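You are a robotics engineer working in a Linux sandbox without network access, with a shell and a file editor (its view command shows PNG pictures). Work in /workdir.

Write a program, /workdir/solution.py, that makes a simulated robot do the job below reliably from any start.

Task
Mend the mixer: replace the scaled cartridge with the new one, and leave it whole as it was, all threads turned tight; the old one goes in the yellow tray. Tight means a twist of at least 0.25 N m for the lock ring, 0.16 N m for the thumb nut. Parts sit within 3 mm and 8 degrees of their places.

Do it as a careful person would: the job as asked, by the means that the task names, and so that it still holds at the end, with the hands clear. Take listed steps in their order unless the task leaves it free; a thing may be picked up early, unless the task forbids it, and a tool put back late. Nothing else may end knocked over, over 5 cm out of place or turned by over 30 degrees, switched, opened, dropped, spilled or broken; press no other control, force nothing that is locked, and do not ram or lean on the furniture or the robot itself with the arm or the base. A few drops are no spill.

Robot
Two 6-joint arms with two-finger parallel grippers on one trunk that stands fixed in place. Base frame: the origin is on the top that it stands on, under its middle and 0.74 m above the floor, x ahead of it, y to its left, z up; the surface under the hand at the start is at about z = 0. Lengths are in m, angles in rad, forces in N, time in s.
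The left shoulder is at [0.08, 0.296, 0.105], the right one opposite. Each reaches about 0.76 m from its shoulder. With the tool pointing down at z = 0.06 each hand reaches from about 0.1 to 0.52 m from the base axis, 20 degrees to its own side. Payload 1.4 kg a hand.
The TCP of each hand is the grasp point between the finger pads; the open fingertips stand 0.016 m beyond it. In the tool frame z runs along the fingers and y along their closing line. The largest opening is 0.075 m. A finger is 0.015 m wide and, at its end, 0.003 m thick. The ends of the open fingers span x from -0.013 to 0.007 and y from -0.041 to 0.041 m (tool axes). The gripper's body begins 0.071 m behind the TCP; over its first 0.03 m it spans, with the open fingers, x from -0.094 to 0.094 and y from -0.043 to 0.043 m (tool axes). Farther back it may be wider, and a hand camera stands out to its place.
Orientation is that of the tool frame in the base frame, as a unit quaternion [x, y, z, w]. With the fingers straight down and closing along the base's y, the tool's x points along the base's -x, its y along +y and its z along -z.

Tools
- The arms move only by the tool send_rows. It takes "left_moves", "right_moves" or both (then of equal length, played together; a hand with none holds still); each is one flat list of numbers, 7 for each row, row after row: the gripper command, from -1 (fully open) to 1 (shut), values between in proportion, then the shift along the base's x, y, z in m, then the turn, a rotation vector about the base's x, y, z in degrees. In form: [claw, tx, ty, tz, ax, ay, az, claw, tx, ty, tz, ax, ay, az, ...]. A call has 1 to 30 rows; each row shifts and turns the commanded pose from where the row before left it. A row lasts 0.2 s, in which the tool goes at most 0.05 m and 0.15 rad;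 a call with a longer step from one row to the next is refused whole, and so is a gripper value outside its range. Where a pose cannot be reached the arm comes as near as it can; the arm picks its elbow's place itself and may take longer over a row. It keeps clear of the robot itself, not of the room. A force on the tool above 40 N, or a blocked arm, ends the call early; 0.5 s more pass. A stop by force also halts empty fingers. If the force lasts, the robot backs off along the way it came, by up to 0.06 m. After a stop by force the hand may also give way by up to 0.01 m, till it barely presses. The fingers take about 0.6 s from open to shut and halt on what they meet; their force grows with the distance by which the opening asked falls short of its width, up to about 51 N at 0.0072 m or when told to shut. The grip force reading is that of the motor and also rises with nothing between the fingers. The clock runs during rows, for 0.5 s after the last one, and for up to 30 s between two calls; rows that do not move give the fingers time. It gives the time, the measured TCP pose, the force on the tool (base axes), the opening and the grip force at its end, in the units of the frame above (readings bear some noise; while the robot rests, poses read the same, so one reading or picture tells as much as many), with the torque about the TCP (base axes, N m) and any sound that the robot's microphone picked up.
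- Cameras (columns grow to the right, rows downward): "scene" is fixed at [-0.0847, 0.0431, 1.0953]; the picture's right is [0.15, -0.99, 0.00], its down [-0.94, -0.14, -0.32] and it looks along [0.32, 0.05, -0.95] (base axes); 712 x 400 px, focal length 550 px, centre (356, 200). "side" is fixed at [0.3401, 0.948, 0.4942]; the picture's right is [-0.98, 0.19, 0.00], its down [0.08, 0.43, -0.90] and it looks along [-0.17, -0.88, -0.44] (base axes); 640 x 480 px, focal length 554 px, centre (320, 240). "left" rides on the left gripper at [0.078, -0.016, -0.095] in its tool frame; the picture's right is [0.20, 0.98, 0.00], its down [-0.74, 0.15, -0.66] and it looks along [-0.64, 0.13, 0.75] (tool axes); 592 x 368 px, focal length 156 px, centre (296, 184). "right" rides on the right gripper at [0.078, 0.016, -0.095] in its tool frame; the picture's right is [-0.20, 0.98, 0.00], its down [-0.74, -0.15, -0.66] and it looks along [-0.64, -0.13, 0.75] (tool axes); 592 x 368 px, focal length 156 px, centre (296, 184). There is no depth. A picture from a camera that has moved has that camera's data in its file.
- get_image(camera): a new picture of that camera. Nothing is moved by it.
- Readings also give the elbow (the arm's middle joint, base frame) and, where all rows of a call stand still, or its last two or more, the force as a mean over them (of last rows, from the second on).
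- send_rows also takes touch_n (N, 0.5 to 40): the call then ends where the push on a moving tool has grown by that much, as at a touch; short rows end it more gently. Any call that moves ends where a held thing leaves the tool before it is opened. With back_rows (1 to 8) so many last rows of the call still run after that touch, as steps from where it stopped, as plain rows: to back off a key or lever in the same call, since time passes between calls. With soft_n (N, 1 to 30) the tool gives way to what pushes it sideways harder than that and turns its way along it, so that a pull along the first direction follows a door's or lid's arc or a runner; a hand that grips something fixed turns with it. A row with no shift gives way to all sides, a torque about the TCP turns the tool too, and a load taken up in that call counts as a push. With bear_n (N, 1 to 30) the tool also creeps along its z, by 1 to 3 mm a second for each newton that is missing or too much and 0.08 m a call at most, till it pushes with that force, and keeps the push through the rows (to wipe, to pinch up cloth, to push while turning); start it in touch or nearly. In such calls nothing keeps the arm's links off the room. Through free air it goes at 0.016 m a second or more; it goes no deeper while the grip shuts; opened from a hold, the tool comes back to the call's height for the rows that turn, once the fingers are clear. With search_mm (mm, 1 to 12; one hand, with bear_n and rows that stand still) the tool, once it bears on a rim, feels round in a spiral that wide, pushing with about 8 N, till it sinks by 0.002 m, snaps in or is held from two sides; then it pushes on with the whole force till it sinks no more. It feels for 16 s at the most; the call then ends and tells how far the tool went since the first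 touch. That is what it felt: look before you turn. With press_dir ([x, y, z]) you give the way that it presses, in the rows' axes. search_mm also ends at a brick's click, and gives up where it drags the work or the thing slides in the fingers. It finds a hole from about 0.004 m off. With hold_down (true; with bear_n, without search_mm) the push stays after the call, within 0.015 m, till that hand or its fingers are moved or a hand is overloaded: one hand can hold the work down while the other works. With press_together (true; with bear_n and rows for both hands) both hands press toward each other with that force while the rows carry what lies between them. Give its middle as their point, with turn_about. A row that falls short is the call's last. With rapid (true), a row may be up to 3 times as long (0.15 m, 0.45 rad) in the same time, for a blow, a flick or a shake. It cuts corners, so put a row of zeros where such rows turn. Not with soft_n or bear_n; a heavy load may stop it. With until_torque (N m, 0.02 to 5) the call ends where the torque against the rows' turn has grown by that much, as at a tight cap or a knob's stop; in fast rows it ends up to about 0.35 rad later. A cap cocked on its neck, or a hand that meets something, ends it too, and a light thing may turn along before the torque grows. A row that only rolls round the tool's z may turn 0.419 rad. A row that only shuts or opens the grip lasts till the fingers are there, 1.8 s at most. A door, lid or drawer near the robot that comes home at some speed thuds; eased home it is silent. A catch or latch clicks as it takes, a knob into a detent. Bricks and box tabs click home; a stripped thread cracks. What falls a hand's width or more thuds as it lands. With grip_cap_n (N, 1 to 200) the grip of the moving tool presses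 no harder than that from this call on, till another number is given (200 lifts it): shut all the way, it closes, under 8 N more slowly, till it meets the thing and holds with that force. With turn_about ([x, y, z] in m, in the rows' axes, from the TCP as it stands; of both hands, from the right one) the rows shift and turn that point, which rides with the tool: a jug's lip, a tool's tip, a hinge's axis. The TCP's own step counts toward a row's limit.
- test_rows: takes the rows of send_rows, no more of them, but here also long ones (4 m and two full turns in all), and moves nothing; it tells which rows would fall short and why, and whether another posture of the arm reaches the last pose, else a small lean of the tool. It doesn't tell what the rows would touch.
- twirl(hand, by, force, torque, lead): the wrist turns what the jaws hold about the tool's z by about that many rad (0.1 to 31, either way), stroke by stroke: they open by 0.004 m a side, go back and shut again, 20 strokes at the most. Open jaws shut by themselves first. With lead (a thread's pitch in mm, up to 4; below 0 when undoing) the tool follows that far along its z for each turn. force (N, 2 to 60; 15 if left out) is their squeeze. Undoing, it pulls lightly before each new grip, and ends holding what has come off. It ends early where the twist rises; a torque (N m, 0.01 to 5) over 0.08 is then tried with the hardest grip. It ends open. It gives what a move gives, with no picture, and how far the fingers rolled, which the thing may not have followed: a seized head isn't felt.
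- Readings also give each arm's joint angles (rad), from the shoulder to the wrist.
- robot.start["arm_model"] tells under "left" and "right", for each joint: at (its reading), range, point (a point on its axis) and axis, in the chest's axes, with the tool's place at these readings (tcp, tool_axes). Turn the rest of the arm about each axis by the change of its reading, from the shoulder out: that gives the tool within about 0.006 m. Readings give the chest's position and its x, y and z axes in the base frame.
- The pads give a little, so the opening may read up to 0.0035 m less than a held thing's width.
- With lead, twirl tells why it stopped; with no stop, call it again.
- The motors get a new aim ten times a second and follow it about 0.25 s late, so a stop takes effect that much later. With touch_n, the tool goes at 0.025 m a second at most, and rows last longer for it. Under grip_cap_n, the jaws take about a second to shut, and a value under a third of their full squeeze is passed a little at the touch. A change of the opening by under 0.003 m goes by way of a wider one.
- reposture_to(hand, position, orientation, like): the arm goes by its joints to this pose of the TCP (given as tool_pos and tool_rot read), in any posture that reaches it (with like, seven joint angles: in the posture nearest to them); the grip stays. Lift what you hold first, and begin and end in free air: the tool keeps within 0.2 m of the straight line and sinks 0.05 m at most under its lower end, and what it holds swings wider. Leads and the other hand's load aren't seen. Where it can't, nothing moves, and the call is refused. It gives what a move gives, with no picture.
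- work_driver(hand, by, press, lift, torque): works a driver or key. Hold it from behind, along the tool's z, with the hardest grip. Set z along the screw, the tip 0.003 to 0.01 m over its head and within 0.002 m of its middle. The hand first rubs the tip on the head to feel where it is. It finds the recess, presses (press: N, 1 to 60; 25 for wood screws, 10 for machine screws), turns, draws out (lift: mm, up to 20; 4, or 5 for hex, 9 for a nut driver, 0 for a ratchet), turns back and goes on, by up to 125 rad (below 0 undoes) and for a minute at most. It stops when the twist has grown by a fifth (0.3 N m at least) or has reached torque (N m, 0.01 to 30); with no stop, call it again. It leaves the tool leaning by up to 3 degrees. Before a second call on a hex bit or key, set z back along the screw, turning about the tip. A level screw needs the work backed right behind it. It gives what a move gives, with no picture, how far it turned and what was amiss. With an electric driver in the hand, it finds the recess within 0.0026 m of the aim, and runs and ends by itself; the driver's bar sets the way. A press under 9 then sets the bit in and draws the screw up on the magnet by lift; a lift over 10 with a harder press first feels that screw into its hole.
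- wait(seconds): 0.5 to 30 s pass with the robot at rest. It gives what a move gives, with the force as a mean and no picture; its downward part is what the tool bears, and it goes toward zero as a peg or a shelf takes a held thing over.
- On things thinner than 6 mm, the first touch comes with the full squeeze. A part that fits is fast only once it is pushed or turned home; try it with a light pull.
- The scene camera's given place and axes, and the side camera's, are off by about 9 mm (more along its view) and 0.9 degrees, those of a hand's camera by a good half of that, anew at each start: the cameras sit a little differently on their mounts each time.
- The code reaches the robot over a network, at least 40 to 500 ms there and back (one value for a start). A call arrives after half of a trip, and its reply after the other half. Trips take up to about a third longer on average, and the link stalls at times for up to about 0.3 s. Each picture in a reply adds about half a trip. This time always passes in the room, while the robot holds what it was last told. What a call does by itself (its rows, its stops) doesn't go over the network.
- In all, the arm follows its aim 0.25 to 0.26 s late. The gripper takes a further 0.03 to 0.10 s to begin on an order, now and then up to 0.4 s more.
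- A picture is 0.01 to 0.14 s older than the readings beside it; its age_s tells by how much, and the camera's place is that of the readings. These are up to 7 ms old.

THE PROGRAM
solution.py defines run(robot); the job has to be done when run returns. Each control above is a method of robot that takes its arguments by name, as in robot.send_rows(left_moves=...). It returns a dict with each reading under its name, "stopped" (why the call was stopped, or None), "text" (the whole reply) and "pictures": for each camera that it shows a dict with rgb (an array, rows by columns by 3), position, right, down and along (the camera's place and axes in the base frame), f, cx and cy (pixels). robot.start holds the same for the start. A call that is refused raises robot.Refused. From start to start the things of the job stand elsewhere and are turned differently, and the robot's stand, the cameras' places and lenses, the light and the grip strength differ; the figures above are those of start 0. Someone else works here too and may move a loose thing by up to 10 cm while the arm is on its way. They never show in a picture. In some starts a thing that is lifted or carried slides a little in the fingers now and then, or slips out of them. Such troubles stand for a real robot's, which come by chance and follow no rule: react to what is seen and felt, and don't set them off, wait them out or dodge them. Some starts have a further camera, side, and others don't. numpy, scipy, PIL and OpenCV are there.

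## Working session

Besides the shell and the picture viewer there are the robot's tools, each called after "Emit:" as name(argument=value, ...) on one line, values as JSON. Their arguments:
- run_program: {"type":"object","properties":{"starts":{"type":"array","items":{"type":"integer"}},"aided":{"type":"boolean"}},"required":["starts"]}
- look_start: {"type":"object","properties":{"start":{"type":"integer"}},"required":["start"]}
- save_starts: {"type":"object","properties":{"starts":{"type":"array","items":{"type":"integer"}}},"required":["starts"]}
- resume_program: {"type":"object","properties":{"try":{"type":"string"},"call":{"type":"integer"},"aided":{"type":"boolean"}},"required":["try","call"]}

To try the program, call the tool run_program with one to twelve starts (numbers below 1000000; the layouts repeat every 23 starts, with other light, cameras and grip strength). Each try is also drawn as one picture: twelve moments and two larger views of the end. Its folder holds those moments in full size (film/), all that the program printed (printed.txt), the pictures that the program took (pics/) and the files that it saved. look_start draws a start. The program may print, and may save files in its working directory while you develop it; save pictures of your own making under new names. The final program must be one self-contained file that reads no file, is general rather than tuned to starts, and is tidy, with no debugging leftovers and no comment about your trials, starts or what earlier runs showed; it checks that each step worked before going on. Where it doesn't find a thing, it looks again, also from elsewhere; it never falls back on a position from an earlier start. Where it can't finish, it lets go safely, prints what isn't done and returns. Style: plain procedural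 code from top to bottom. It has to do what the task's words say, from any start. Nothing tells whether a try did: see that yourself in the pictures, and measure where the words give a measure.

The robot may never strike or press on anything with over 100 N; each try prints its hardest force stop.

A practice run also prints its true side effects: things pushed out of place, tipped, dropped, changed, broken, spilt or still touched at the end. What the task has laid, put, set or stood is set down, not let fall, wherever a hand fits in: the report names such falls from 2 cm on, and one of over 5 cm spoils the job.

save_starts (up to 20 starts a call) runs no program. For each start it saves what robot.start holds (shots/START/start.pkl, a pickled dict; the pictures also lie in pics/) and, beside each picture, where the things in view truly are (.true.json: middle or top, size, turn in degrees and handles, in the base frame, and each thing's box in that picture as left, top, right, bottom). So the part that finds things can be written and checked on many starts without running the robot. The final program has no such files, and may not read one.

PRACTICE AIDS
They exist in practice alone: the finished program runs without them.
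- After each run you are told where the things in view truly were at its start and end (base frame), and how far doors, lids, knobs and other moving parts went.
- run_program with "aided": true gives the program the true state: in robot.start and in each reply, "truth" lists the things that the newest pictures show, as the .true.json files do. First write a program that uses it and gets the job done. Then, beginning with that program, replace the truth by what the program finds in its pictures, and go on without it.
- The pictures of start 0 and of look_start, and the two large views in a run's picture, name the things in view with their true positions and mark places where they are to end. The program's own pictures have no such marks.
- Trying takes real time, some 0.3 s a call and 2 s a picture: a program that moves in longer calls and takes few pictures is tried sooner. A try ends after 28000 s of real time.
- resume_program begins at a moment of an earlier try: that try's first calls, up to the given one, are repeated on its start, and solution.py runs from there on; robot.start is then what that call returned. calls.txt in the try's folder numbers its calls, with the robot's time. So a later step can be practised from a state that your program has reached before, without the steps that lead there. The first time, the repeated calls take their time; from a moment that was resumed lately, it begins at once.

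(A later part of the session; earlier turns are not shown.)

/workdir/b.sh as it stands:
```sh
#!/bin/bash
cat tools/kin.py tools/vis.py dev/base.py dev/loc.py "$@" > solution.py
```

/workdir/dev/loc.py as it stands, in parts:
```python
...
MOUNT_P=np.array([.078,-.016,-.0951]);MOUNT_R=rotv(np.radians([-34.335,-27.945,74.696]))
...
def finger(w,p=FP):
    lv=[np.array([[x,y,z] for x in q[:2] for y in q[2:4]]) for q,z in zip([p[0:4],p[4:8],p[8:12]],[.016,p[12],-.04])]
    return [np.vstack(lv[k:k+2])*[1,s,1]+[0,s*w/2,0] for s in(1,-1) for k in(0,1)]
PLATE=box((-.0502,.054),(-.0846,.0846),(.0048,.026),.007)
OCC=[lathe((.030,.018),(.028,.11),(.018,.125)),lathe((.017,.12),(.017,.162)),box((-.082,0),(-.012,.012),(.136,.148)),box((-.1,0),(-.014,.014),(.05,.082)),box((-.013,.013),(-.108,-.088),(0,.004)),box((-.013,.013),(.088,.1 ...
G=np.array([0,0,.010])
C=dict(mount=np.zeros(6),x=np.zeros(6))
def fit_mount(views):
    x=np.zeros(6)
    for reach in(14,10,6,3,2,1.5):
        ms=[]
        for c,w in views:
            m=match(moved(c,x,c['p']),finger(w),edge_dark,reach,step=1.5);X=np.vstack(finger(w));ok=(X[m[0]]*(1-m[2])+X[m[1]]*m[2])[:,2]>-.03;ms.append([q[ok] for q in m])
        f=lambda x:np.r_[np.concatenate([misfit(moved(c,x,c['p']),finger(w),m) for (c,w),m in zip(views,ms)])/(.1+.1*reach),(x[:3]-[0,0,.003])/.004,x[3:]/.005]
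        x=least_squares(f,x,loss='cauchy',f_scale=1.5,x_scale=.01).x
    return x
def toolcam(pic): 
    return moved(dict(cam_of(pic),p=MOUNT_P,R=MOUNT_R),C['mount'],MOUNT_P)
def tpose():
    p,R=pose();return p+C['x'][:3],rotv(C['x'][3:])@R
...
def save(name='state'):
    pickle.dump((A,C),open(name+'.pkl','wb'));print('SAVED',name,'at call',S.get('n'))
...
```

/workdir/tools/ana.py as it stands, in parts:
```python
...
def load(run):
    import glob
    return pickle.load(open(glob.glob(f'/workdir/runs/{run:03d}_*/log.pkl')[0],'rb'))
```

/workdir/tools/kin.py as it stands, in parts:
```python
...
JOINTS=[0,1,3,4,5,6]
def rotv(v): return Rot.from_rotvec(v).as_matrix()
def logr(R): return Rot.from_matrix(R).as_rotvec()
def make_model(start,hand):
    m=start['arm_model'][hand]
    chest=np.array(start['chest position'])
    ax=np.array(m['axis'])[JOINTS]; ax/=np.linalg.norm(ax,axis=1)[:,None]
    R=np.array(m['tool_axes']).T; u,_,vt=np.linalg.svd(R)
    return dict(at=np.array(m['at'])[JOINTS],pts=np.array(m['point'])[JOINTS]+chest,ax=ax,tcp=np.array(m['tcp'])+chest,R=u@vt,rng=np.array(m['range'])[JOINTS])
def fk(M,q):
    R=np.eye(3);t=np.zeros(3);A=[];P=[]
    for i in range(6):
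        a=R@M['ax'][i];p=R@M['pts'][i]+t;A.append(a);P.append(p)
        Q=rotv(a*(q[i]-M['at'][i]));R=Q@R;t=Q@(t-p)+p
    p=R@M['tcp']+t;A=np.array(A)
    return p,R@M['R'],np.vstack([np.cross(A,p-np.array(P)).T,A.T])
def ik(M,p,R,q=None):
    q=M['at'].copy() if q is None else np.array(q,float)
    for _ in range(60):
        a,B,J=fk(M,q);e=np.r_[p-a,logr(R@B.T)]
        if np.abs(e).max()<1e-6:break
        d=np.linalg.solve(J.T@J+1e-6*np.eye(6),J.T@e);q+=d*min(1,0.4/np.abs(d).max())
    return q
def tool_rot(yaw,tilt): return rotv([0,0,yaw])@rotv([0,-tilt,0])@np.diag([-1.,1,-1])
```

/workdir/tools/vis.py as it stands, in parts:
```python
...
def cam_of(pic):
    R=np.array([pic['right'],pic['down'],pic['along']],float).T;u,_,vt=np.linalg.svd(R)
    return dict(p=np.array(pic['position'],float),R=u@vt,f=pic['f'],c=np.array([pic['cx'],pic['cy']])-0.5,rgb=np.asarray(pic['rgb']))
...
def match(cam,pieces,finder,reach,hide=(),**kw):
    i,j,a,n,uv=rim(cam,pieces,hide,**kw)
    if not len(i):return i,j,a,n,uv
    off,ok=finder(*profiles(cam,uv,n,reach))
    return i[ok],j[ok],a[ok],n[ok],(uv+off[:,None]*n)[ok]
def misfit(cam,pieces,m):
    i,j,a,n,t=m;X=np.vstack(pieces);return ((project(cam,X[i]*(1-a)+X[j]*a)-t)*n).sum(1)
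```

Emit:
run_program(starts=[20], aided=true)

```text
start 20: the program ran to its end; ended at 95 s after 63 calls; force stops 0; side effects: mt finial is still touched; picture: runs/010_start20/film.png
truly, at the start (base frame, m): new cartridge middle [0.191, -0.061, 0.043], turned -66.0 degrees; mixer handle middle [0.308, 0.15, 0.136], turned -90.0 degrees; cover dome middle [0.34, 0.15, 0.109], turned -90.0 degrees; thumb nut middle [0.34, 0.15, 0.154], turned -90.0 degrees; yellow tray top [0.356, -0.067, 0.004], turned -129.0 degrees; leaflet middle [0.569, 0.373, 0.133], turned -86.0 degrees; scrap tray middle [0.356, -0.067, 0.013], turned -129.0 degrees
truly, at the end (base frame, m): new cartridge middle [0.191, -0.061, 0.043], turned -66.0 degrees; mixer handle middle [0.308, 0.15, 0.135], turned -90.0 degrees; cover dome middle [0.34, 0.15, 0.109], turned -90.0 degrees; thumb nut middle [0.34, 0.15, 0.155], turned 0.0 degrees; yellow tray top [0.356, -0.067, 0.004], turned -129.0 degrees; scrap tray middle [0.356, -0.067, 0.013], turned -129.0 degrees; leaflet middle [0.569, 0.373, 0.133], turned -86.0 degrees
-1.5 -1. ] F [-5.3  3.  -0.4] T [-0.17, -0.09, -0.1] w 0.0239 23.6  
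locate [-2.8 -1.6  4.5] [ 0.88 -1.86 -6.36] 57 G [  5.9   2.5 157.1]
   TRUE [('mixer handle', [0.308, 0.15, 0.135], -90.0, 1), ('thumb nut', [0.34, 0.15, 0.154], 88.0, 0)]
grip #46 p [341.8 155.4 162.2] err [-1.3  0.2  0.6] [ 0.  -0.6 -0.3] F [-5.2  2.3 -3.6] T [-0.01, -0.07, -0.03] w 0.0451 0.2  
back #47 p [343.6 148.5 161.9] err [ 1.7 -2.3  0.5] [-1.4 -1.   1.2] F [-4.1  1.5 -3.2] T [-0.03, -0.11, 0.08] w 0.045 0.1  
locate [-2.7 -2.5  4.5] [ 0.72 -1.89 -6.41] 2 G [  1.6  -6.6 156.8]
grip #49 p [338.7 149.5 163. ] err [-3.2 -1.3  1.6] [-1.1  0.3  0.5] F [-5.   2.1 -1.6] T [-0.09, -0.01, 0.05] w 0.0238 24.9  
turn #50 p [348.3 154.1 162.9] err [5.4 0.2 1.6] [-0.3 -2.2 -0.6] F [-4.9  3.4 -0. ] T [-0.08, -0.01, -0.07] w 0.0238 25.3  
locate [-2.8 -1.8  4.1] [ 1.13 -1.82 -6.39] 55 G [  8.2   3.1 157.4]
   TRUE [('mixer handle', [0.308, 0.15, 0.135], -91.0, 1), ('thumb nut', [0.34, 0.15, 0.155], 179.0, 0)]
grip #52 p [342.5 155.8 161.6] err [-0.4  1.9  0.3] [ 0.3 -0.5 -0.3] F [-5.   2.8 -3.9] T [0.02, -0.12, -0.06] w 0.0448 0.1  
back #53 p [341.7 153.5 161.9] err [-0.1  2.6  0.2] [ 0.  -0.5  1. ] F [-5.8  2.6 -4.6] T [0.01, -0.07, 0.07] w 0.0448 0.3  
locate [-2.8 -3.   4.1] [ 0.94 -1.83 -6.43] 1 G [ -0.4  -1.9 156.4]
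grip #55 p [337.3 152.4 162.4] err [-4.5  1.5  0.7] [-0.5  0.6  0.7] F [-5.1  2.2 -0.8] T [-0.09, -0.17, 0.01] w 0.0239 23.9  
turn #56 p [345.1 153.2 162.5] err [ 2.1 -1.2  0.9] [-0.5 -1.2 -0.7] F [-5.7  3.  -0.2] T [-0.14, 0.07, -0.07] w 0.0239 24.1  
locate [-3.  -2.1  4.4] [ 1.02 -1.82 -6.47] 61 G [  4.6   1.8 157.3]
   TRUE [('mixer handle', [0.308, 0.15, 0.135], -89.0, 2), ('thumb nut', [0.34, 0.15, 0.155], -91.0, 0)]
grip #58 p [341.8 155.1 162.5] err [-1.2  0.7  0.9] [-0.1 -0.4 -0.6] F [-5.5  2.7 -4.1] T [-0.05, -0.08, -0.01] w 0.0448 0.1  
back #59 p [341.1 152.1 161.9] err [-0.9  0.8  0.5] [-0.4 -0.4  0.9] F [-6.3  2.9 -4.9] T [-0.06, -0.08, 0.08] w 0.0448 0.1  
locate [-3.  -2.9  4.4] [ 0.87 -1.83 -6.51] 2 G [ -1.2  -3.3 156.7]
grip #61 p [337.6 152.1 162.8] err [-4.4  0.8  1.4] [-0.5  0.5  0.4] F [-5.6  2.7 -1.9] T [-0.11, 0.02, 0.01] w 0.0238 24.1  
turn #62 p [345.7 153.4 162.9] err [ 2.5 -1.   1.6] [-0.5 -1.5 -0.9] F [-5.5  3.1  0.1] T [0.0, 0.04, -0.08] w 0.0238 23.8  
locate [-3.1 -2.1  4.4] [ 1.06 -1.77 -6.45] 62 G [  5.1   2.  157.7]
   TRUE [('mixer handle', [0.308, 0.15, 0.135], -90.0, 3), ('thumb nut', [0.34, 0.15, 0.155], 0.0, 0)]
SAVED end at call 63
```

```bash
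cd /workdir && cat runs/010_start20/printed.txt; ls runs/010_start20 runs/010_start20/pics
```

```text
go[] #1 p [356.4 294.4 209.8] err [-1.   0.1 -0.2] [-0.2 -0.1 -0. ] F [4.7 0.9 3.9] T [-0.05, -0.09, -0.01] w 0.0749 0.0  
go[] #2 p [308.2 147.6 209.8] err [-1.8 -2.4 -0.2] [-0.2  0.3 -0.2] F [-4.5  3.5 -6. ] T [-0.02, -0.05, -0.09] w 0.0749 0.1  
grip #3 p [308.2 147.6 210. ] err [-0.9  1.  -0.3] [ 0.  -0.5 -0.1] F [-4.7  4.1 -6. ] T [0.03, -0.12, -0.03] w 0.0749 0.1  
grip #5 p [308.2 147.4 210.1] err [-0.9  0.8 -0.2] [ 0.  -0.5 -0.1] F [-4.   3.1 -5.1] T [0.03, -0.06, -0.01] w 0.0302 0.1  
mount [ 0.3686  1.4916  7.0744 -3.3733 11.858  10.7057]
grip #7 p [308.3 147.3 210.3] err [-0.8  0.7 -0. ] [-0.1 -0.5 -0.1] F [-4.1  3.1 -4.8] T [0.0, -0.09, -0.01] w 0.0748 0.0  
locate [ 3.2 -1.6  5.1] [ 0.75 -2.48 -6.27] 100 G [-26.3  -5.5 205.8]
go[] #9 p [338.7 150.3 200. ] err [-1.3  0.3  0. ] [-0.1  0.1 -0. ] F [-6.4  2.3 -5.3] T [0.08, 0.04, 0.04] w 0.0748 0.1  
locate [ 2.5 -2.2  5.4] [ 0.65 -2.6  -6.55] 98 G [  3.4  -3.1 195.8]
go[] #11 p [335.7 154.7 189.3] err [-1.1  0.2 -1. ] [0.3 0.3 0.2] F [ 0.2 -1.5  2.6] T [0.05, -0.08, 0.03] w 0.0499 0.0  
locate [ 5.3 -7.   4.9] [ 0.25 -2.75 -6.45] 79 G [  1.7  -4.6 184.5]
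go[] #13 p [330.3 158.8 161.9] err [-3.7 -0.5  1.1] [ 0.1  0.8 -0.1] F [ 4.9 -3.6  4.9] T [0.09, 0.12, 0.06] w 0.0499 0.1  
locate [ 4.8 -6.7  4.9] [ 0.41 -2.63 -6.33] 94 G [ -4.3  -0.1 157.1]
grip #16 p [335.5 159.4 162.5] err [ 2.4 -0.2  1.9] [ 0.5 -0.4  0.3] F [ 5.1 -2.8  4.8] T [0.05, 0.31, 0.08] w 0.0246 23.3  
locate [ 5.2 -6.2  4.8] [ 0.49 -2.68 -6.31] 97 G [  1.5   0.9 157.6]
   TRUE [('thumb nut', [0.34, 0.15, 0.154], -90.0, 0)]
SAVED state at call 17
turn #18 p [334.9 158.3 162. ] err [1.  0.2 8.9] [-0.8 -1.3 -1.6] F [1.2 0.5 4.7] T [0.06, 0.17, -0.28] w 0.0242 23.4  
   TRUE [('thumb nut', [0.34, 0.15, 0.154], -90.0, 0)]
turn #20 p [335.5 159.9 161.9] err [ 0.  -1.1  9.2] [-0.8 -1.2 -1.8] F [0.4 0.4 4.5] T [0.08, 0.1, -0.22] w 0.0242 23.4  
   TRUE [('thumb nut', [0.34, 0.15, 0.154], -89.0, 0)]
turn #22 p [334.8 158.3 162.6] err [ 2.2 -0.3  2. ] [-0.1  0.2 -1.2] F [ 4.9 -1.1  5.1] T [-0.01, 0.03, -0.21] w 0.0242 23.9  
   TRUE [('thumb nut', [0.34, 0.15, 0.154], -87.0, 0)]
turn #24 p [335.6 159.5 162.2] err [ 1.6 -2.1  1.6] [-0.1  0.3 -1.7] F [ 4.5 -2.5  4.1] T [0.0, 0.07, -0.16] w 0.0242 23.5  
   TRUE [('thumb nut', [0.34, 0.15, 0.154], -85.0, 0)]
turn #26 p [334.7 157.8 162.4] err [ 2.3 -0.7  1.8] [-0.3  0.1 -1. ] F [ 6.9 -2.   6.2] T [-0.04, 0.29, -0.16] w 0.0242 23.6  
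   TRUE [('thumb nut', [0.34, 0.15, 0.154], -83.0, 0)]
turn #28 p [335.2 158.6 162.4] err [ 1.3 -2.9  2.1] [-0.3  0.1 -1.1] F [ 4.7 -2.3  4.3] T [0.04, 0.04, -0.16] w 0.0242 23.1  
   TRUE [('thumb nut', [0.34, 0.15, 0.154], -80.0, 0)]
turn #30 p [334.5 157.5 162.4] err [ 2.1 -0.9  2.5] [-0.3  0.1 -0.8] F [ 4.8 -1.4  4.7] T [-0.03, 0.09, -0.14] w 0.0242 24.1  
   TRUE [('thumb nut', [0.34, 0.15, 0.154], -79.0, 0)]
turn #32 p [335.3 158.6 162.1] err [ 1.4 -2.7  2.5] [-0.4  0.1 -1.1] F [ 4.7 -2.2  4.1] T [0.0, 0.01, -0.09] w 0.0242 23.6  
   TRUE [('thumb nut', [0.34, 0.15, 0.154], -76.0, 0)]
turn #34 p [335.  155.2 162.5] err [ 3.3 -2.3  1.9] [-0.8  0.  -0.9] F [ 3.7 -1.7  3.1] T [0.08, 0.0, -0.1] w 0.0242 23.3  
locate [ 2.1 -2.4  4.9] [ 0.89 -2.49 -6.18] 84 G [ -0.8   1.4 157.7]
   TRUE [('thumb nut', [0.34, 0.15, 0.154], -52.0, 0)]
turn #36 p [336.  151.9 162.6] err [-0.3  0.2  1.6] [-0.9 -0.6 -0.8] F [-5.1  3.2  0. ] T [0.07, -0.06, -0.11] w 0.0244 23.9  
locate [ 0.4 -0.6  5.1] [ 0.85 -2.07 -6.13] 116 G [ -1.2   0.9 158. ]
   TRUE [('thumb nut', [0.34, 0.15, 0.154], -27.0, 0)]
turn #38 p [338.4 149.8 162.7] err [0.2 0.8 2. ] [-0.8 -0.7 -0.2] F [-5.7  4.9  0. ] T [-0.16, -0.05, -0.11] w 0.0242 22.9  
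locate [-2.9 -0.7  4.2] [ 0.9  -1.76 -6.12] 70 G [ -2.2  -0.2 157.2]
   TRUE [('thumb nut', [0.34, 0.15, 0.154], -1.0, 0)]
grip #40 p [337.  150.5 162.2] err [-1.2  1.5  1.5] [-0.6 -0.3 -0.1] F [-4.6  3.9 -3.8] T [-0.04, -0.04, -0.07] w 0.0453 0.0  
back #41 p [342.6 152.8 162. ] err [-1.  -0.1  0.4] [-0.  -0.6  0.5] F [-6.6  2.1 -4.7] T [0.03, -0.09, 0.03] w 0.0453 0.1  
locate [-2.9 -3.7  4.2] [ 0.75 -1.77 -6.14] 2 G [  0.4  -3.3 156.5]
grip #43 p [338.4 152.6 162.6] err [-5.2 -0.3  1. ] [-0.3  0.6  0.1] F [-5.   1.  -1.3] T [0.01, -0.1, 0.06] w 0.0239 23.3  
turn #44 p [346.1 153.4 162.3] err [ 3.  -1.8  0.7] [-0.4 -1.5 -1. ] F [-5.3  3.  -0.4] T [-0.17, -0.09, -0.1] w 0.0239 23.6  
locate [-2.8 -1.6  4.5] [ 0.88 -1.86 -6.36] 57 G [  5.9   2.5 157.1]
   TRUE [('mixer handle', [0.308, 0.15, 0.135], -90.0, 1), ('thumb nut', [0.34, 0.15, 0.154], 88.0, 0)]
grip #46 p [341.8 155.4 162.2] err [-1.3  0.2  0.6] [ 0.  -0.6 -0.3] F [-5.2  2.3 -3.6] T [-0.01, -0.07, -0.03] w 0.0451 0.2  
back #47 p [343.6 148.5 161.9] err [ 1.7 -2.3  0.5] [-1.4 -1.   1.2] F [-4.1  1.5 -3.2] T [-0.03, -0.11, 0.08] w 0.045 0.1  
locate [-2.7 -2.5  4.5] [ 0.72 -1.89 -6.41] 2 G [  1.6  -6.6 156.8]
grip #49 p [338.7 149.5 163. ] err [-3.2 -1.3  1.6] [-1.1  0.3  0.5] F [-5.   2.1 -1.6] T [-0.09, -0.01, 0.05] w 0.0238 24.9  
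turn #50 p [348.3 154.1 162.9] err [5.4 0.2 1.6] [-0.3 -2.2 -0.6] F [-4.9  3.4 -0. ] T [-0.08, -0.01, -0.07] w 0.0238 25.3  
locate [-2.8 -1.8  4.1] [ 1.13 -1.82 -6.39] 55 G [  8.2   3.1 157.4]
   TRUE [('mixer handle', [0.308, 0.15, 0.135], -91.0, 1), ('thumb nut', [0.34, 0.15, 0.155], 179.0, 0)]
grip #52 p [342.5 155.8 161.6] err [-0.4  1.9  0.3] [ 0.3 -0.5 -0.3] F [-5.   2.8 -3.9] T [0.02, -0.12, -0.06] w 0.0448 0.1  
back #53 p [341.7 153.5 161.9] err [-0.1  2.6  0.2] [ 0.  -0.5  1. ] F [-5.8  2.6 -4.6] T [0.01, -0.07, 0.07] w 0.0448 0.3  
locate [-2.8 -3.   4.1] [ 0.94 -1.83 -6.43] 1 G [ -0.4  -1.9 156.4]
grip #55 p [337.3 152.4 162.4] err [-4.5  1.5  0.7] [-0.5  0.6  0.7] F [-5.1  2.2 -0.8] T [-0.09, -0.17, 0.01] w 0.0239 23.9  
turn #56 p [345.1 153.2 162.5] err [ 2.1 -1.2  0.9] [-0.5 -1.2 -0.7] F [-5.7  3.  -0.2] T [-0.14, 0.07, -0.07] w 0.0239 24.1  
locate [-3.  -2.1  4.4] [ 1.02 -1.82 -6.47] 61 G [  4.6   1.8 157.3]
   TRUE [('mixer handle', [0.308, 0.15, 0.135], -89.0, 2), ('thumb nut', [0.34, 0.15, 0.155], -91.0, 0)]
grip #58 p [341.8 155.1 162.5] err [-1.2  0.7  0.9] [-0.1 -0.4 -0.6] F [-5.5  2.7 -4.1] T [-0.05, -0.08, -0.01] w 0.0448 0.1  
back #59 p [341.1 152.1 161.9] err [-0.9  0.8  0.5] [-0.4 -0.4  0.9] F [-6.3  2.9 -4.9] T [-0.06, -0.08, 0.08] w 0.0448 0.1  
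locate [-3.  -2.9  4.4] [ 0.87 -1.83 -6.51] 2 G [ -1.2  -3.3 156.7]
grip #61 p [337.6 152.1 162.8] err [-4.4  0.8  1.4] [-0.5  0.5  0.4] F [-5.6  2.7 -1.9] T [-0.11, 0.02, 0.01] w 0.0238 24.1  
turn #62 p [345.7 153.4 162.9] err [ 2.5 -1.   1.6] [-0.5 -1.5 -0.9] F [-5.5  3.1  0.1] T [0.0, 0.04, -0.08] w 0.0238 23.8  
locate [-3.1 -2.1  4.4] [ 1.06 -1.77 -6.45] 62 G [  5.1   2.  157.7]
   TRUE [('mixer handle', [0.308, 0.15, 0.135], -90.0, 3), ('thumb nut', [0.34, 0.15, 0.155], 0.0, 0)]
SAVED end at call 63
runs/010_start20:
calls.txt
end.pkl
film
film.png
log.pkl
pics
printed.txt
solution.py
state.pkl

runs/010_start20/pics:
000_left.json
000_left.png
000_right.json
000_right.png
000_scene.json
000_scene.png
000_side.json
000_side.png
005_left.json
005_left.png
007_left.json
007_left.png
009_left.json
009_left.png
012_left.json
012_left.png
014_left.json
014_left.png
017_left.json
017_left.png
018_side.json
018_side.png
020_left.json
020_left.png
023_side.json
023_side.png
025_side.json
025_side.png
027_side.json
027_side.png
029_side.json
029_side.png
032_side.json
032_side.png
034_side.json
034_side.png
036_side.json
036_side.png
038_side.json
038_side.png
041_left.json
041_left.png
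043_left.json
043_left.png
045_left.json
045_left.png
049_left.json
049_left.png
053_left.json
053_left.png
057_left.json
057_left.png
061_left.json
061_left.png
065_left.json
065_left.png
069_left.json
069_left.png
073_left.json
073_left.png
077_left.json
077_left.png
```

View /workdir/runs/010_start20/film.png

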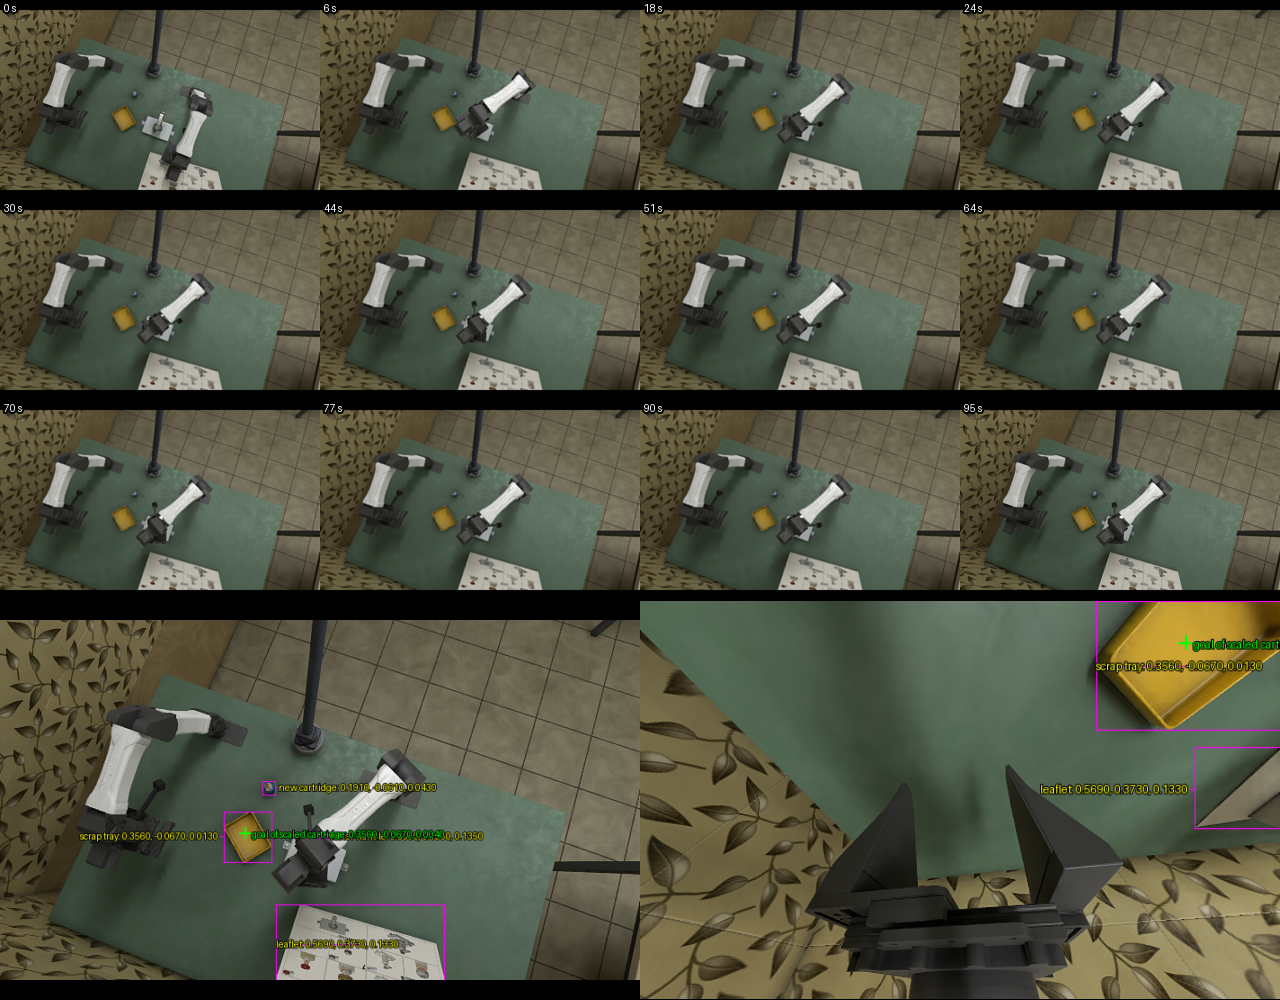

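```bash
cd /workdir && cat tools/mont.py tools/ana.py tools/V.py; python3 - <<'E'
from PIL import Image
import json
ims=[Image.open(f'runs/010_start20/pics/{n}.png') for n in ['018_side','038_side']]
print(ims[0].size)
W=Image.new('RGB',(1280,480))
for i,m in enumerate(ims): W.paste(m,(640*i,0))
W.save('v/a.png')
E
python3 tools/mont.py v/b.png 2 1.3 runs/010_start20/pics/{017,020,045,049,053,077}_left.png
```

```text
import sys, cv2, numpy as np
def mont(files, out, cols=3, scale=1.0, labels=None):
    ims=[cv2.imread(f) if isinstance(f,str) else f for f in files]
    ims=[cv2.resize(i,None,fx=scale,fy=scale,interpolation=cv2.INTER_AREA if scale<1 else cv2.INTER_CUBIC) for i in ims]
    h=max(i.shape[0] for i in ims); w=max(i.shape[1] for i in ims)
    rows=(len(ims)+cols-1)//cols
    M=np.zeros((rows*h,cols*w,3),np.uint8)
    for k,i in enumerate(ims):
        r,c=divmod(k,cols); M[r*h:r*h+i.shape[0],c*w:c*w+i.shape[1]]=i
        lab=labels[k] if labels else (files[k][-28:] if isinstance(files[k],str) else str(k))
        cv2.putText(M,lab,(c*w+3,r*h+12),cv2.FONT_HERSHEY_SIMPLEX,0.4,(0,255,255),1)
    cv2.imwrite(out,M)
if __name__=='__main__':
    mont(sys.argv[4:],sys.argv[1],int(sys.argv[2]),float(sys.argv[3]))
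import sys,pickle;sys.path.insert(0,'/workdir/tools')
from kin import *
np.set_printoptions(precision=3,suppress=True,linewidth=200)
def load(run):
    import glob
    return pickle.load(open(glob.glob(f'/workdir/runs/{run:03d}_*/log.pkl')[0],'rb'))
import sys;sys.path.insert(0,'/workdir/tools')
from ana import *
from mont import mont
import json
exec(open('/workdir/tools/vis.py').read())
from scipy.optimize import least_squares
def bundle(V,p,sp,rematch,res,reaches,its=3,verbose=True):
    """V views with 'x'; res(v,p,x)->(data residual in sigma, prior residual)"""
    p0=p.copy();n=len(p)
    for reach in reaches:
        for v in V:rematch(v,p,reach)
        for it in range(its):
            A=np.diag(1/sp**2);B=(p-p0)/sp**2;keep=[];allr=[]
            for v in V:
                f=lambda p,x:np.concatenate(res(v,p,x,reach))
                r0,r1=res(v,p,v['x'],reach);r=np.r_[r0,r1];w=np.r_[1/(1+(r0/1.5)**2),np.ones(len(r1))];allr.append(r0)
                Jp=np.array([f(p+1e-6*e,v['x'])-r for e in np.eye(n)]).T/1e-6;Jx=np.array([f(p,v['x']+1e-6*e)-r for e in np.eye(len(v['x']))]).T/1e-6
                Hi=np.linalg.inv(Jx.T*w@Jx);C=Jx.T*w@Jp;g=Jx.T*w@r;v['cov']=Hi;v['r']=r0
                A+=Jp.T*w@Jp-C.T@Hi@C;B+=Jp.T*w@r-C.T@Hi@g;keep.append((Hi,C,g))
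            dp=-np.linalg.solve(A,B);p=p+dp
            for v,(Hi,C,g) in zip(V,keep):v['x']=v['x']-Hi@(g+C@dp)
        r=np.concatenate(allr)
        if verbose:print(reach,np.round(p*1000,2),len(r),'mad',round(np.median(np.abs(r))*1.48,2))
    print('sd',np.round(np.sqrt(np.diag(np.linalg.inv(A)))*1000,2))
    return p
MOUNT_P=np.array([.078,-.016,-.0951]);MOUNT_R=rotv(np.radians([-34.335,-27.945,74.696]))
(640, 480)
```

View /workdir/v/a.png

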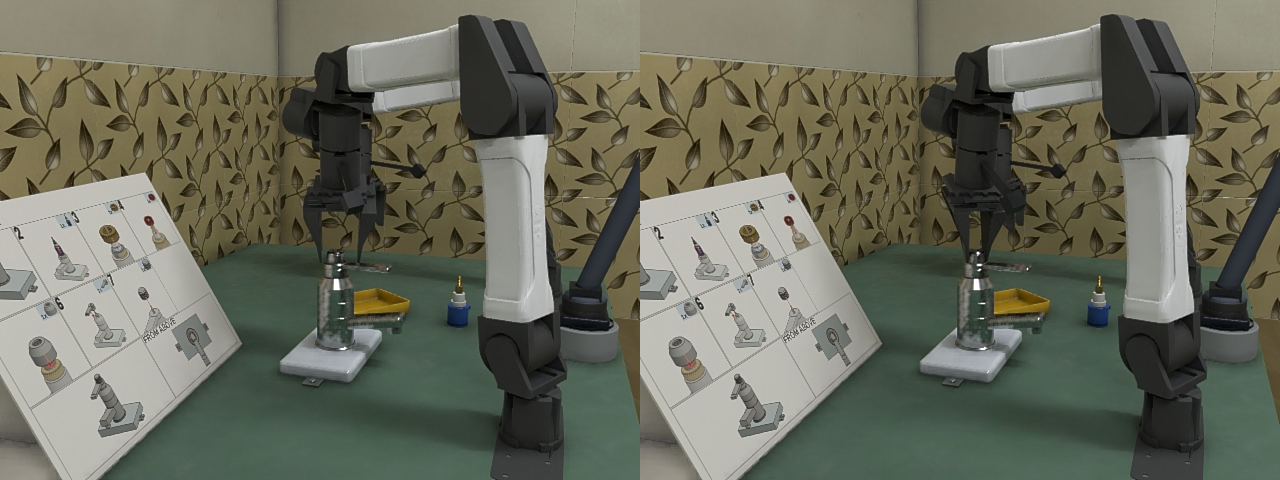

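View /workdir/v/b.png

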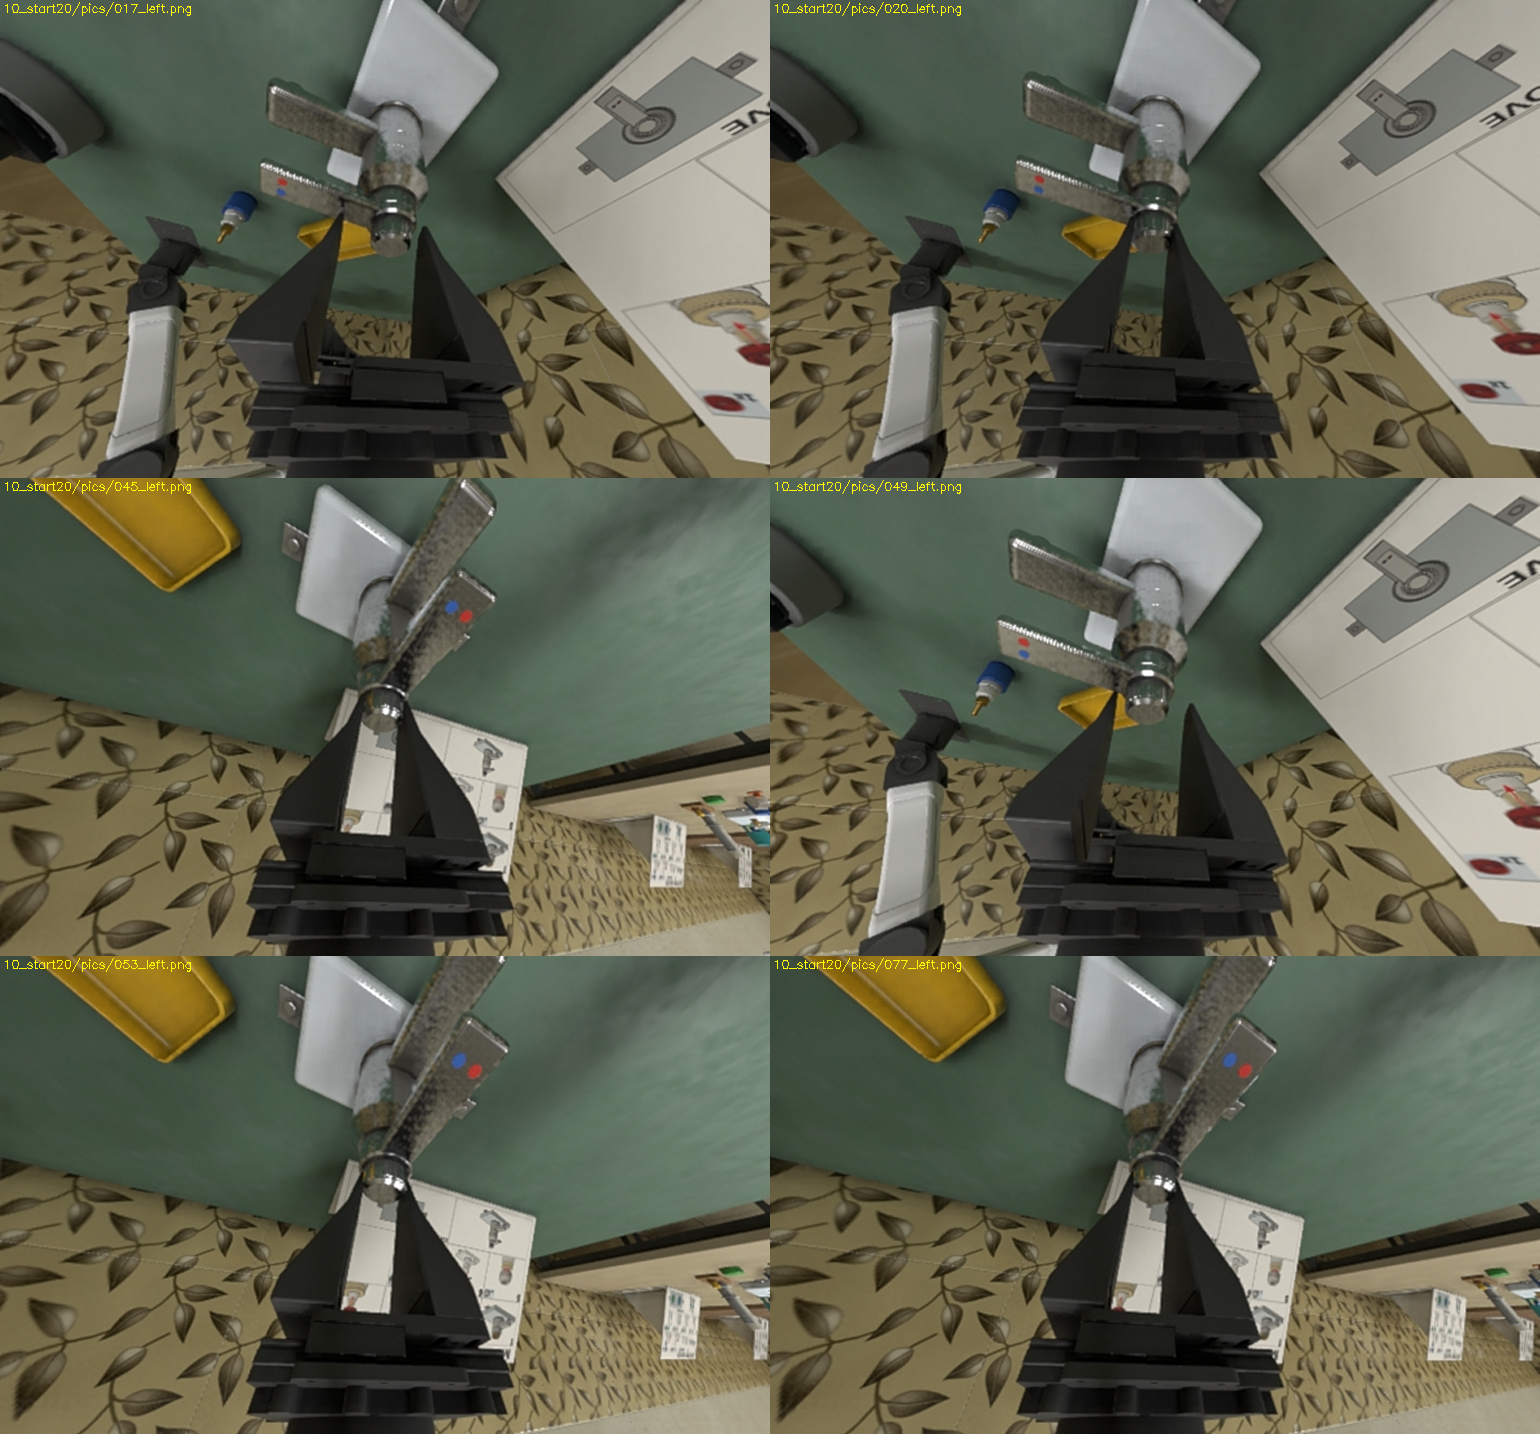

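```bash
cd /workdir && cat > dev/jo.py <<'E'
import sys;sys.path.insert(0,'/workdir/tools')
from V import *
L=load(10);M=make_model(L[0],'left')
rows=[]
for d in L:
    if 'x' in d:
        s=d['state'];p=np.array(s['left_tool_pos']);R=Rot.from_quat(s['left_tool_rot']).as_matrix();q=ik(M,p,R,np.array(s['left_joint angles'])[JOINTS])
        rows.append((q,p+d['x'][:3],rotv(d['x'][3:])@R,p,R))
keep=[0,1,2,3,4,5,6,7,9,11,13,15]
def res(z):
    o=[]
    for k in keep:
        q,p,R,_,_=rows[k];a,B,_=fk(M,q+z[:6]);o.append(np.r_[(p-a-z[6:9])*1000,np.degrees(logr(R@B.T))*3])
    return np.array(o)
for w in (1e4,1e2):
    o=least_squares(lambda z:np.r_[res(z).ravel(),z[:6]/.1,z[6:]*w],np.zeros(9))
    print(o.x*1000);print(res(o.x).round(1))
print(np.array([r[0] for r in rows]))
E
python3 dev/jo.py
```

```text
[ 24.004 -15.779   0.402 -15.78   12.861 -92.295  -0.002  -0.007   0.007]
[[ 1.8  0.2  0.6 -0.   0.1  0.2]
 [ 1.   0.3  0.5 -0.7 -0.2 -0.7]
 [ 1.9 -2.5  0.4  0.4  1.2 -0.2]
 [ 0.9 -2.1  0.5  1.1  1.5  0.2]
 [ 1.3 -1.6  0.2  0.9  1.4  0.2]
 [ 0.1  0.1  0.2  0.1  0.4  0.5]
 [ 0.1  1.4  0.5 -0.4  0.1  0.7]
 [-1.4  1.6 -0.4 -0.2 -0.7  0.9]
 [-1.4  0.7 -0.4 -0.6 -1.   0. ]
 [-1.3  0.7 -0.8 -0.  -1.  -0.1]
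 [-1.5  0.2 -0.3 -0.1 -0.9 -0.3]
 [-1.7  0.3 -0.4 -0.  -0.8 -0.2]]
[  15.373  -27.856   47.591  -51.09    11.343 -100.367   -0.072   -3.138    8.312]
[[ 0.6  1.1  0.4 -0.1  0.2  0.1]
 [-0.   0.8  0.1 -0.8 -0.2 -0.7]
 [ 1.1 -2.   0.1  0.5  1.4 -0.3]
 [ 1.  -2.   0.6  1.2  1.7  0.1]
 [ 1.4 -1.5  0.3  1.   1.7  0.1]
 [ 0.4 -0.   0.4  0.1  0.5  0.4]
 [ 0.5  1.2  0.6 -0.5  0.   0.6]
 [-0.9  1.4 -0.4 -0.2 -0.9  0.8]
 [-0.9  0.5 -0.4 -0.7 -1.2 -0.1]
 [-0.9  0.5 -0.8 -0.1 -1.2 -0.2]
 [-1.1  0.  -0.4 -0.2 -1.1 -0.4]
 [-1.2  0.1 -0.4 -0.1 -0.9 -0.3]]
[[ 0.546  0.09   1.37   1.456  1.575  0.051]
 [ 0.491  0.175  1.316  1.424  1.568 -0.   ]
 [ 0.473  0.178  1.354  1.458  1.387 -0.666]
 [ 0.468  0.139  1.51   1.354  1.383 -0.678]
 [ 0.462  0.134  1.515  1.331  1.387 -0.681]
 [ 0.465  0.12   1.534  1.265  1.536  0.008]
 [ 0.469  0.136  1.514  1.293  1.639  0.436]
 [ 0.472  0.158  1.485  1.358  1.729  0.878]
 [ 0.468  0.16   1.486  1.322  1.383 -0.675]
 [ 0.46   0.163  1.481  1.337  1.741  0.844]
 [ 0.468  0.155  1.494  1.303  1.366 -0.666]
 [ 0.459  0.163  1.479  1.333  1.75   0.854]
 [ 0.465  0.156  1.491  1.322  1.379 -0.675]
 [ 0.458  0.164  1.479  1.344  1.735  0.853]
 [ 0.466  0.155  1.493  1.32   1.373 -0.674]
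 [ 0.459  0.162  1.48   1.34   1.739  0.851]]
```

```bash
cd /workdir
cp dev/base.py dev/base_old.py; cp dev/loc.py dev/loc_old.py
cat > dev/base.py <<'E'
import pickle
from scipy.optimize import least_squares
LOG=[]
S={}
A={}
D=np.radians
BAND=np.array([5.5,13,16,12,9,6.5])*1e-3
G=np.array([0,0,.010])
C=dict(mount=np.zeros(6))
def rec(r,tag,**kw):
    d=dict(r);d['tag']=tag;d['n']=S.get('n',0);d.update(kw)
    LOG.append(d)
    if 'left_tool_pos' in r: S['r']=r
    return r
def dump():
    pickle.dump(LOG,open('log.pkl','wb'))
def pose(h='left'):
    r=S['r'];return np.array(r[h+'_tool_pos']),Rot.from_quat(r[h+'_tool_rot']).as_matrix()
def joints(h='left'): return ik(A[h]['M'],*pose(h),np.array(S['r'][h+'_joint angles'])[JOINTS])
def hand(h='left'):
    p,R,_=fk(A[h]['M'],joints(h)+A[h]['off']);return p+R@G,R
def width(h='left'): return S['r'][h+'_gripper_width']
def init(robot):
    S['robot']=robot; rec(robot.start,'start')
    s=robot.start if 'arm_model' in robot.start else pickle.load(open('/workdir/shots/20/start.pkl','rb'))
    for h in('left','right'):
        A[h]=dict(M=make_model(s,h),off=np.zeros(6),g=-1.)
        if 'left_tool_pos' in robot.start:A[h]['aim']=joints(h)
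def brief(tag,h='left',want=None):
    r=S['r'];p,R=hand(h)
    if want is None:
        cp,cR,_=fk(A[h]['M'],A[h]['aim']+A[h]['off']);want=cp+cR@G,cR
    extra=[l for l in r['text'].split('\n') if not any(l.startswith(x) for x in('t:','left_','right_','chest','left joints','right joints'))]
    print(tag,'#%d'%S.get('n',0),'G',np.round((p-C.get('m',0))*1000,1),'err',np.round((p-want[0])*1000,1),np.round(np.degrees(logr(R@want[1].T)),1),'F',np.round(r.get(h+'_mean force',r[h+'_ft_force']),1),'Tz',r[h+'_ft_torque'][2],'w',r[h+'_gripper_width'],r[h+'_gripper_force'],r['stopped'] or '',extra or '')
def solve(a,at,R,q):
    M=a['M'];q=q+a['off']
    for _ in range(9):
        q=ik(M,at-R@G,R,q);over=q[3]-a['off'][3]-(M['rng'][3,1]-0.03)
        if over<1e-4:break
        R=rotv(-fk(M,q)[2][3:,3]*over*0.55)@R
    return q-a['off']
def send(aims,h='left',grips=None,hold=2,tag='',**kw):
    a=A[h];p,R,_=fk(a['M'],a['aim']);rows=[];qs=[]
    for k,q in enumerate(aims):
        g=a['g'] if grips is None else grips[k]
        p2,R2,_=fk(a['M'],q);dp=p2-p;dr=logr(R2@R.T);n=int(max(np.linalg.norm(dp)/0.049,np.linalg.norm(dr)/0.149))+1
        rows+=[[g,*(dp/n),*np.degrees(dr/n)]]*n;p,R=p2,R2
    a['g']=g
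    rows+=[[g,0,0,0,0,0,0]]*hold
    for k in range(0,len(rows),30):
        r=S['robot'].send_rows(**{h+'_moves':[float(x) for row in rows[k:k+30] for x in row]},**kw);S['n']=S.get('n',0)+1
        rec(r,tag,aim=aims[-1],hand=h,off=a['off'])
        if r['stopped'] or 'out of reach' in r['text']:
            a['aim']=joints(h);brief('STOP '+tag,h);return False
    a['aim']=aims[-1];return True
def follow(poses,h='left',eps=7e-4,tag='follow',quiet=False,**kw):
    a=A[h];q=at=joints(h);lag=a['aim']-q;aims=[];way=np.zeros(6)
    for p,R in poses:
        q=solve(a,p,R,q);go=np.abs(q-at)>eps
        way=np.where(go,np.sign(q-at),way);at=np.where(go,q,at)
        lag=np.where(go,way*BAND,lag);aims.append(at+lag)
    ok=send(aims,h,tag=tag,**kw)
    if not quiet:brief(tag,h,poses[-1])
    return ok
def line(p0,R0,p,R,v=0.03,w=0.1):
    dp=p-p0;dr=logr(R@R0.T);n=int(max(np.linalg.norm(dp)/v,np.linalg.norm(dr)/w))+1
    return [(p0+dp*t,rotv(dr*t)@R0) for t in np.arange(1,n+1)/n]
def go(p=None,R=None,g=None,h='left',v=0.03,w=0.1,tag='go',**kw):
    p0,R0=hand(h);p=p0 if p is None else np.array(p,float);R=R0 if R is None else R
    if g is not None:A[h]['g']=g
    return follow(line(p0,R0,p,R,v,w),h,tag=tag,**kw)
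def grip(g,h='left',n=3,**kw):
    send([A[h]['aim']],h,[g],hold=n,tag='grip',**kw);brief('grip',h)
def snap(cam='left',tag='pic'):
    S['n']=S.get('n',0)+1
    h=cam if cam in A else 'left'
    return rec(S['robot'].get_image(camera=cam),tag,state={k:v for k,v in S['r'].items() if k not in('pictures','truth')},off=A[h]['off'],mount=C['mount'],m=C.get('m'),q=joints(h))
def truth(name):
    for d in LOG[::-1]:
        for t in d.get('truth',[]):
            if t['name']==name:return t
def run(robot):
    np.set_printoptions(precision=4,suppress=True,linewidth=200)
    init(robot)
    try: main(robot)
    finally: dump()
E
python3 - <<'E'
s=open('/workdir/dev/loc_old.py').read()
head=s[:s.index('G=np.array')]
fit=s[s.index('def fit_mount'):s.index('def tpose')]
open('/workdir/dev/loc.py','w').write(head+fit+'''OFFSD=np.array([.02,.02,.03,.03,.03,.06])
def posed(c,q):
    p,R,_=fk(A['left']['M'],q);return dict(c,p=p+R@c['p'],R=R@c['R']),p,R
def locate(reaches=(7,4,2,1.5),tag='loc',update=True):
    c=toolcam(snap(tag=tag)['pictures']['left']);q=joints();x=x0=A['left']['off'].copy();m0=C['m'];sd=OFFSD*(1 if reaches[0]>8 else .1)
    for reach in reaches:
        cam,p,R=posed(c,q+x);occ=[o+m0 for o in OCC]+[F@R.T+p for F in finger(width())]
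        m=match(cam,[PLATE+m0],edge_white,reach,occ)
        f=lambda x:np.r_[misfit(posed(c,q+x)[0],[PLATE+m0],m)/(.1+.1*reach),(x-x0)/sd]
        x=least_squares(f,x,loss='cauchy',f_scale=1.5,x_scale=.01).x
    g0=hand()[0]
    if update:A['left']['off']=LOG[-1]['off']=x
    print('locate #%d'%S['n'],np.round(x*1000,1),len(m[0]),'G',np.round((hand()[0]-m0)*1000,1),'d',np.round((hand()[0]-g0)*1000,1))
def gw(w): return float(np.clip(1-2*w/.075,-1,1))
def tt(*names):
    print('   TRUE',[(t['name'],t['centre'],t['yaw'],t['tilt']) for t in LOG[-1].get('truth',[]) if t['name'] in names or not names])
def setup():
    m=np.array(truth('cover dome')['centre']);m[2]=0;C['m']=m;C['az']=az=np.arctan2(m[1]-.3,m[0]-.06)
    p,R=hand();go([p[0]-.04,p[1],.2],tool_rot(0,D(18)))
    go(m+[-.03,0,.2],tool_rot(az,D(13)));views=[]
    for g in(-1,.2):
        grip(g);views.append((dict(cam_of(snap()['pictures']['left']),p=MOUNT_P,R=MOUNT_R),width()))
    C['mount']=fit_mount(views);print('mount',C['mount']*1000);grip(-1)
    locate((20,14,8,4,2,1.5));go(m+[0,0,.19],tool_rot(az,D(13)));locate()
def save(name='state'):
    pickle.dump((A,C),open(name+'.pkl','wb'));print('SAVED',name,'at call',S.get('n'));pickle.dump(S.get('n'),open(name+'.n','wb'))
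def restore(path):
    a,c=pickle.load(open(path+'.pkl','rb'));A.update(a);C.update(c);S['n']=pickle.load(open(path+'.n','rb'))
    if 'left_tool_pos' not in S['robot'].start: S['r']=S['robot'].wait(seconds=.5);S['n']+=1
def arc(g,yaw0,yaw1,tilt,dz=0,w=.12,tag='arc',**kw):
    n=int(abs(yaw1-yaw0)/w)+1
    return follow([(g+[0,0,dz*t],tool_rot(yaw0+(yaw1-yaw0)*t,tilt)) for t in np.arange(1,n+1)/n],tag=tag,**kw)
def polar(r,a,z): return np.array([.06+r*np.cos(a),.3+r*np.sin(a),z])
''')
E
cat > dev/e6.py <<'E'
def main(robot):
    setup();m=C['m'];az=C['az'];T=D(14)
    g=m+[0,0,.156];H=D(50)
    go(g+[0,0,.03],tool_rot(az-H,T),g=gw(.045));locate()
    go(g,tool_rot(az-H,T),v=.006);locate()
    for k in range(30):
        grip(1,grip_cap_n=25)
        arc(g,az-H,az+H,T,tag='turn');locate();tt('thumb nut')
        z=hand()[0][2];go(g+[0,0,.010],tool_rot(az+H,T),tag='pull')
        if hand()[0][2]-z>.005:break
        go(g,tool_rot(az+H,T),tag='relax');grip(gw(.045));arc(g,az+H,az-H,T,tag='back')
        if k<3:locate()
    snap();snap('side');tt()
    go(g+[0,0,.04],tool_rot(az,T+.05));locate();snap('side');tt()
    save('end')
E
./b.sh dev/e6.py
```

```text
(no output)
```

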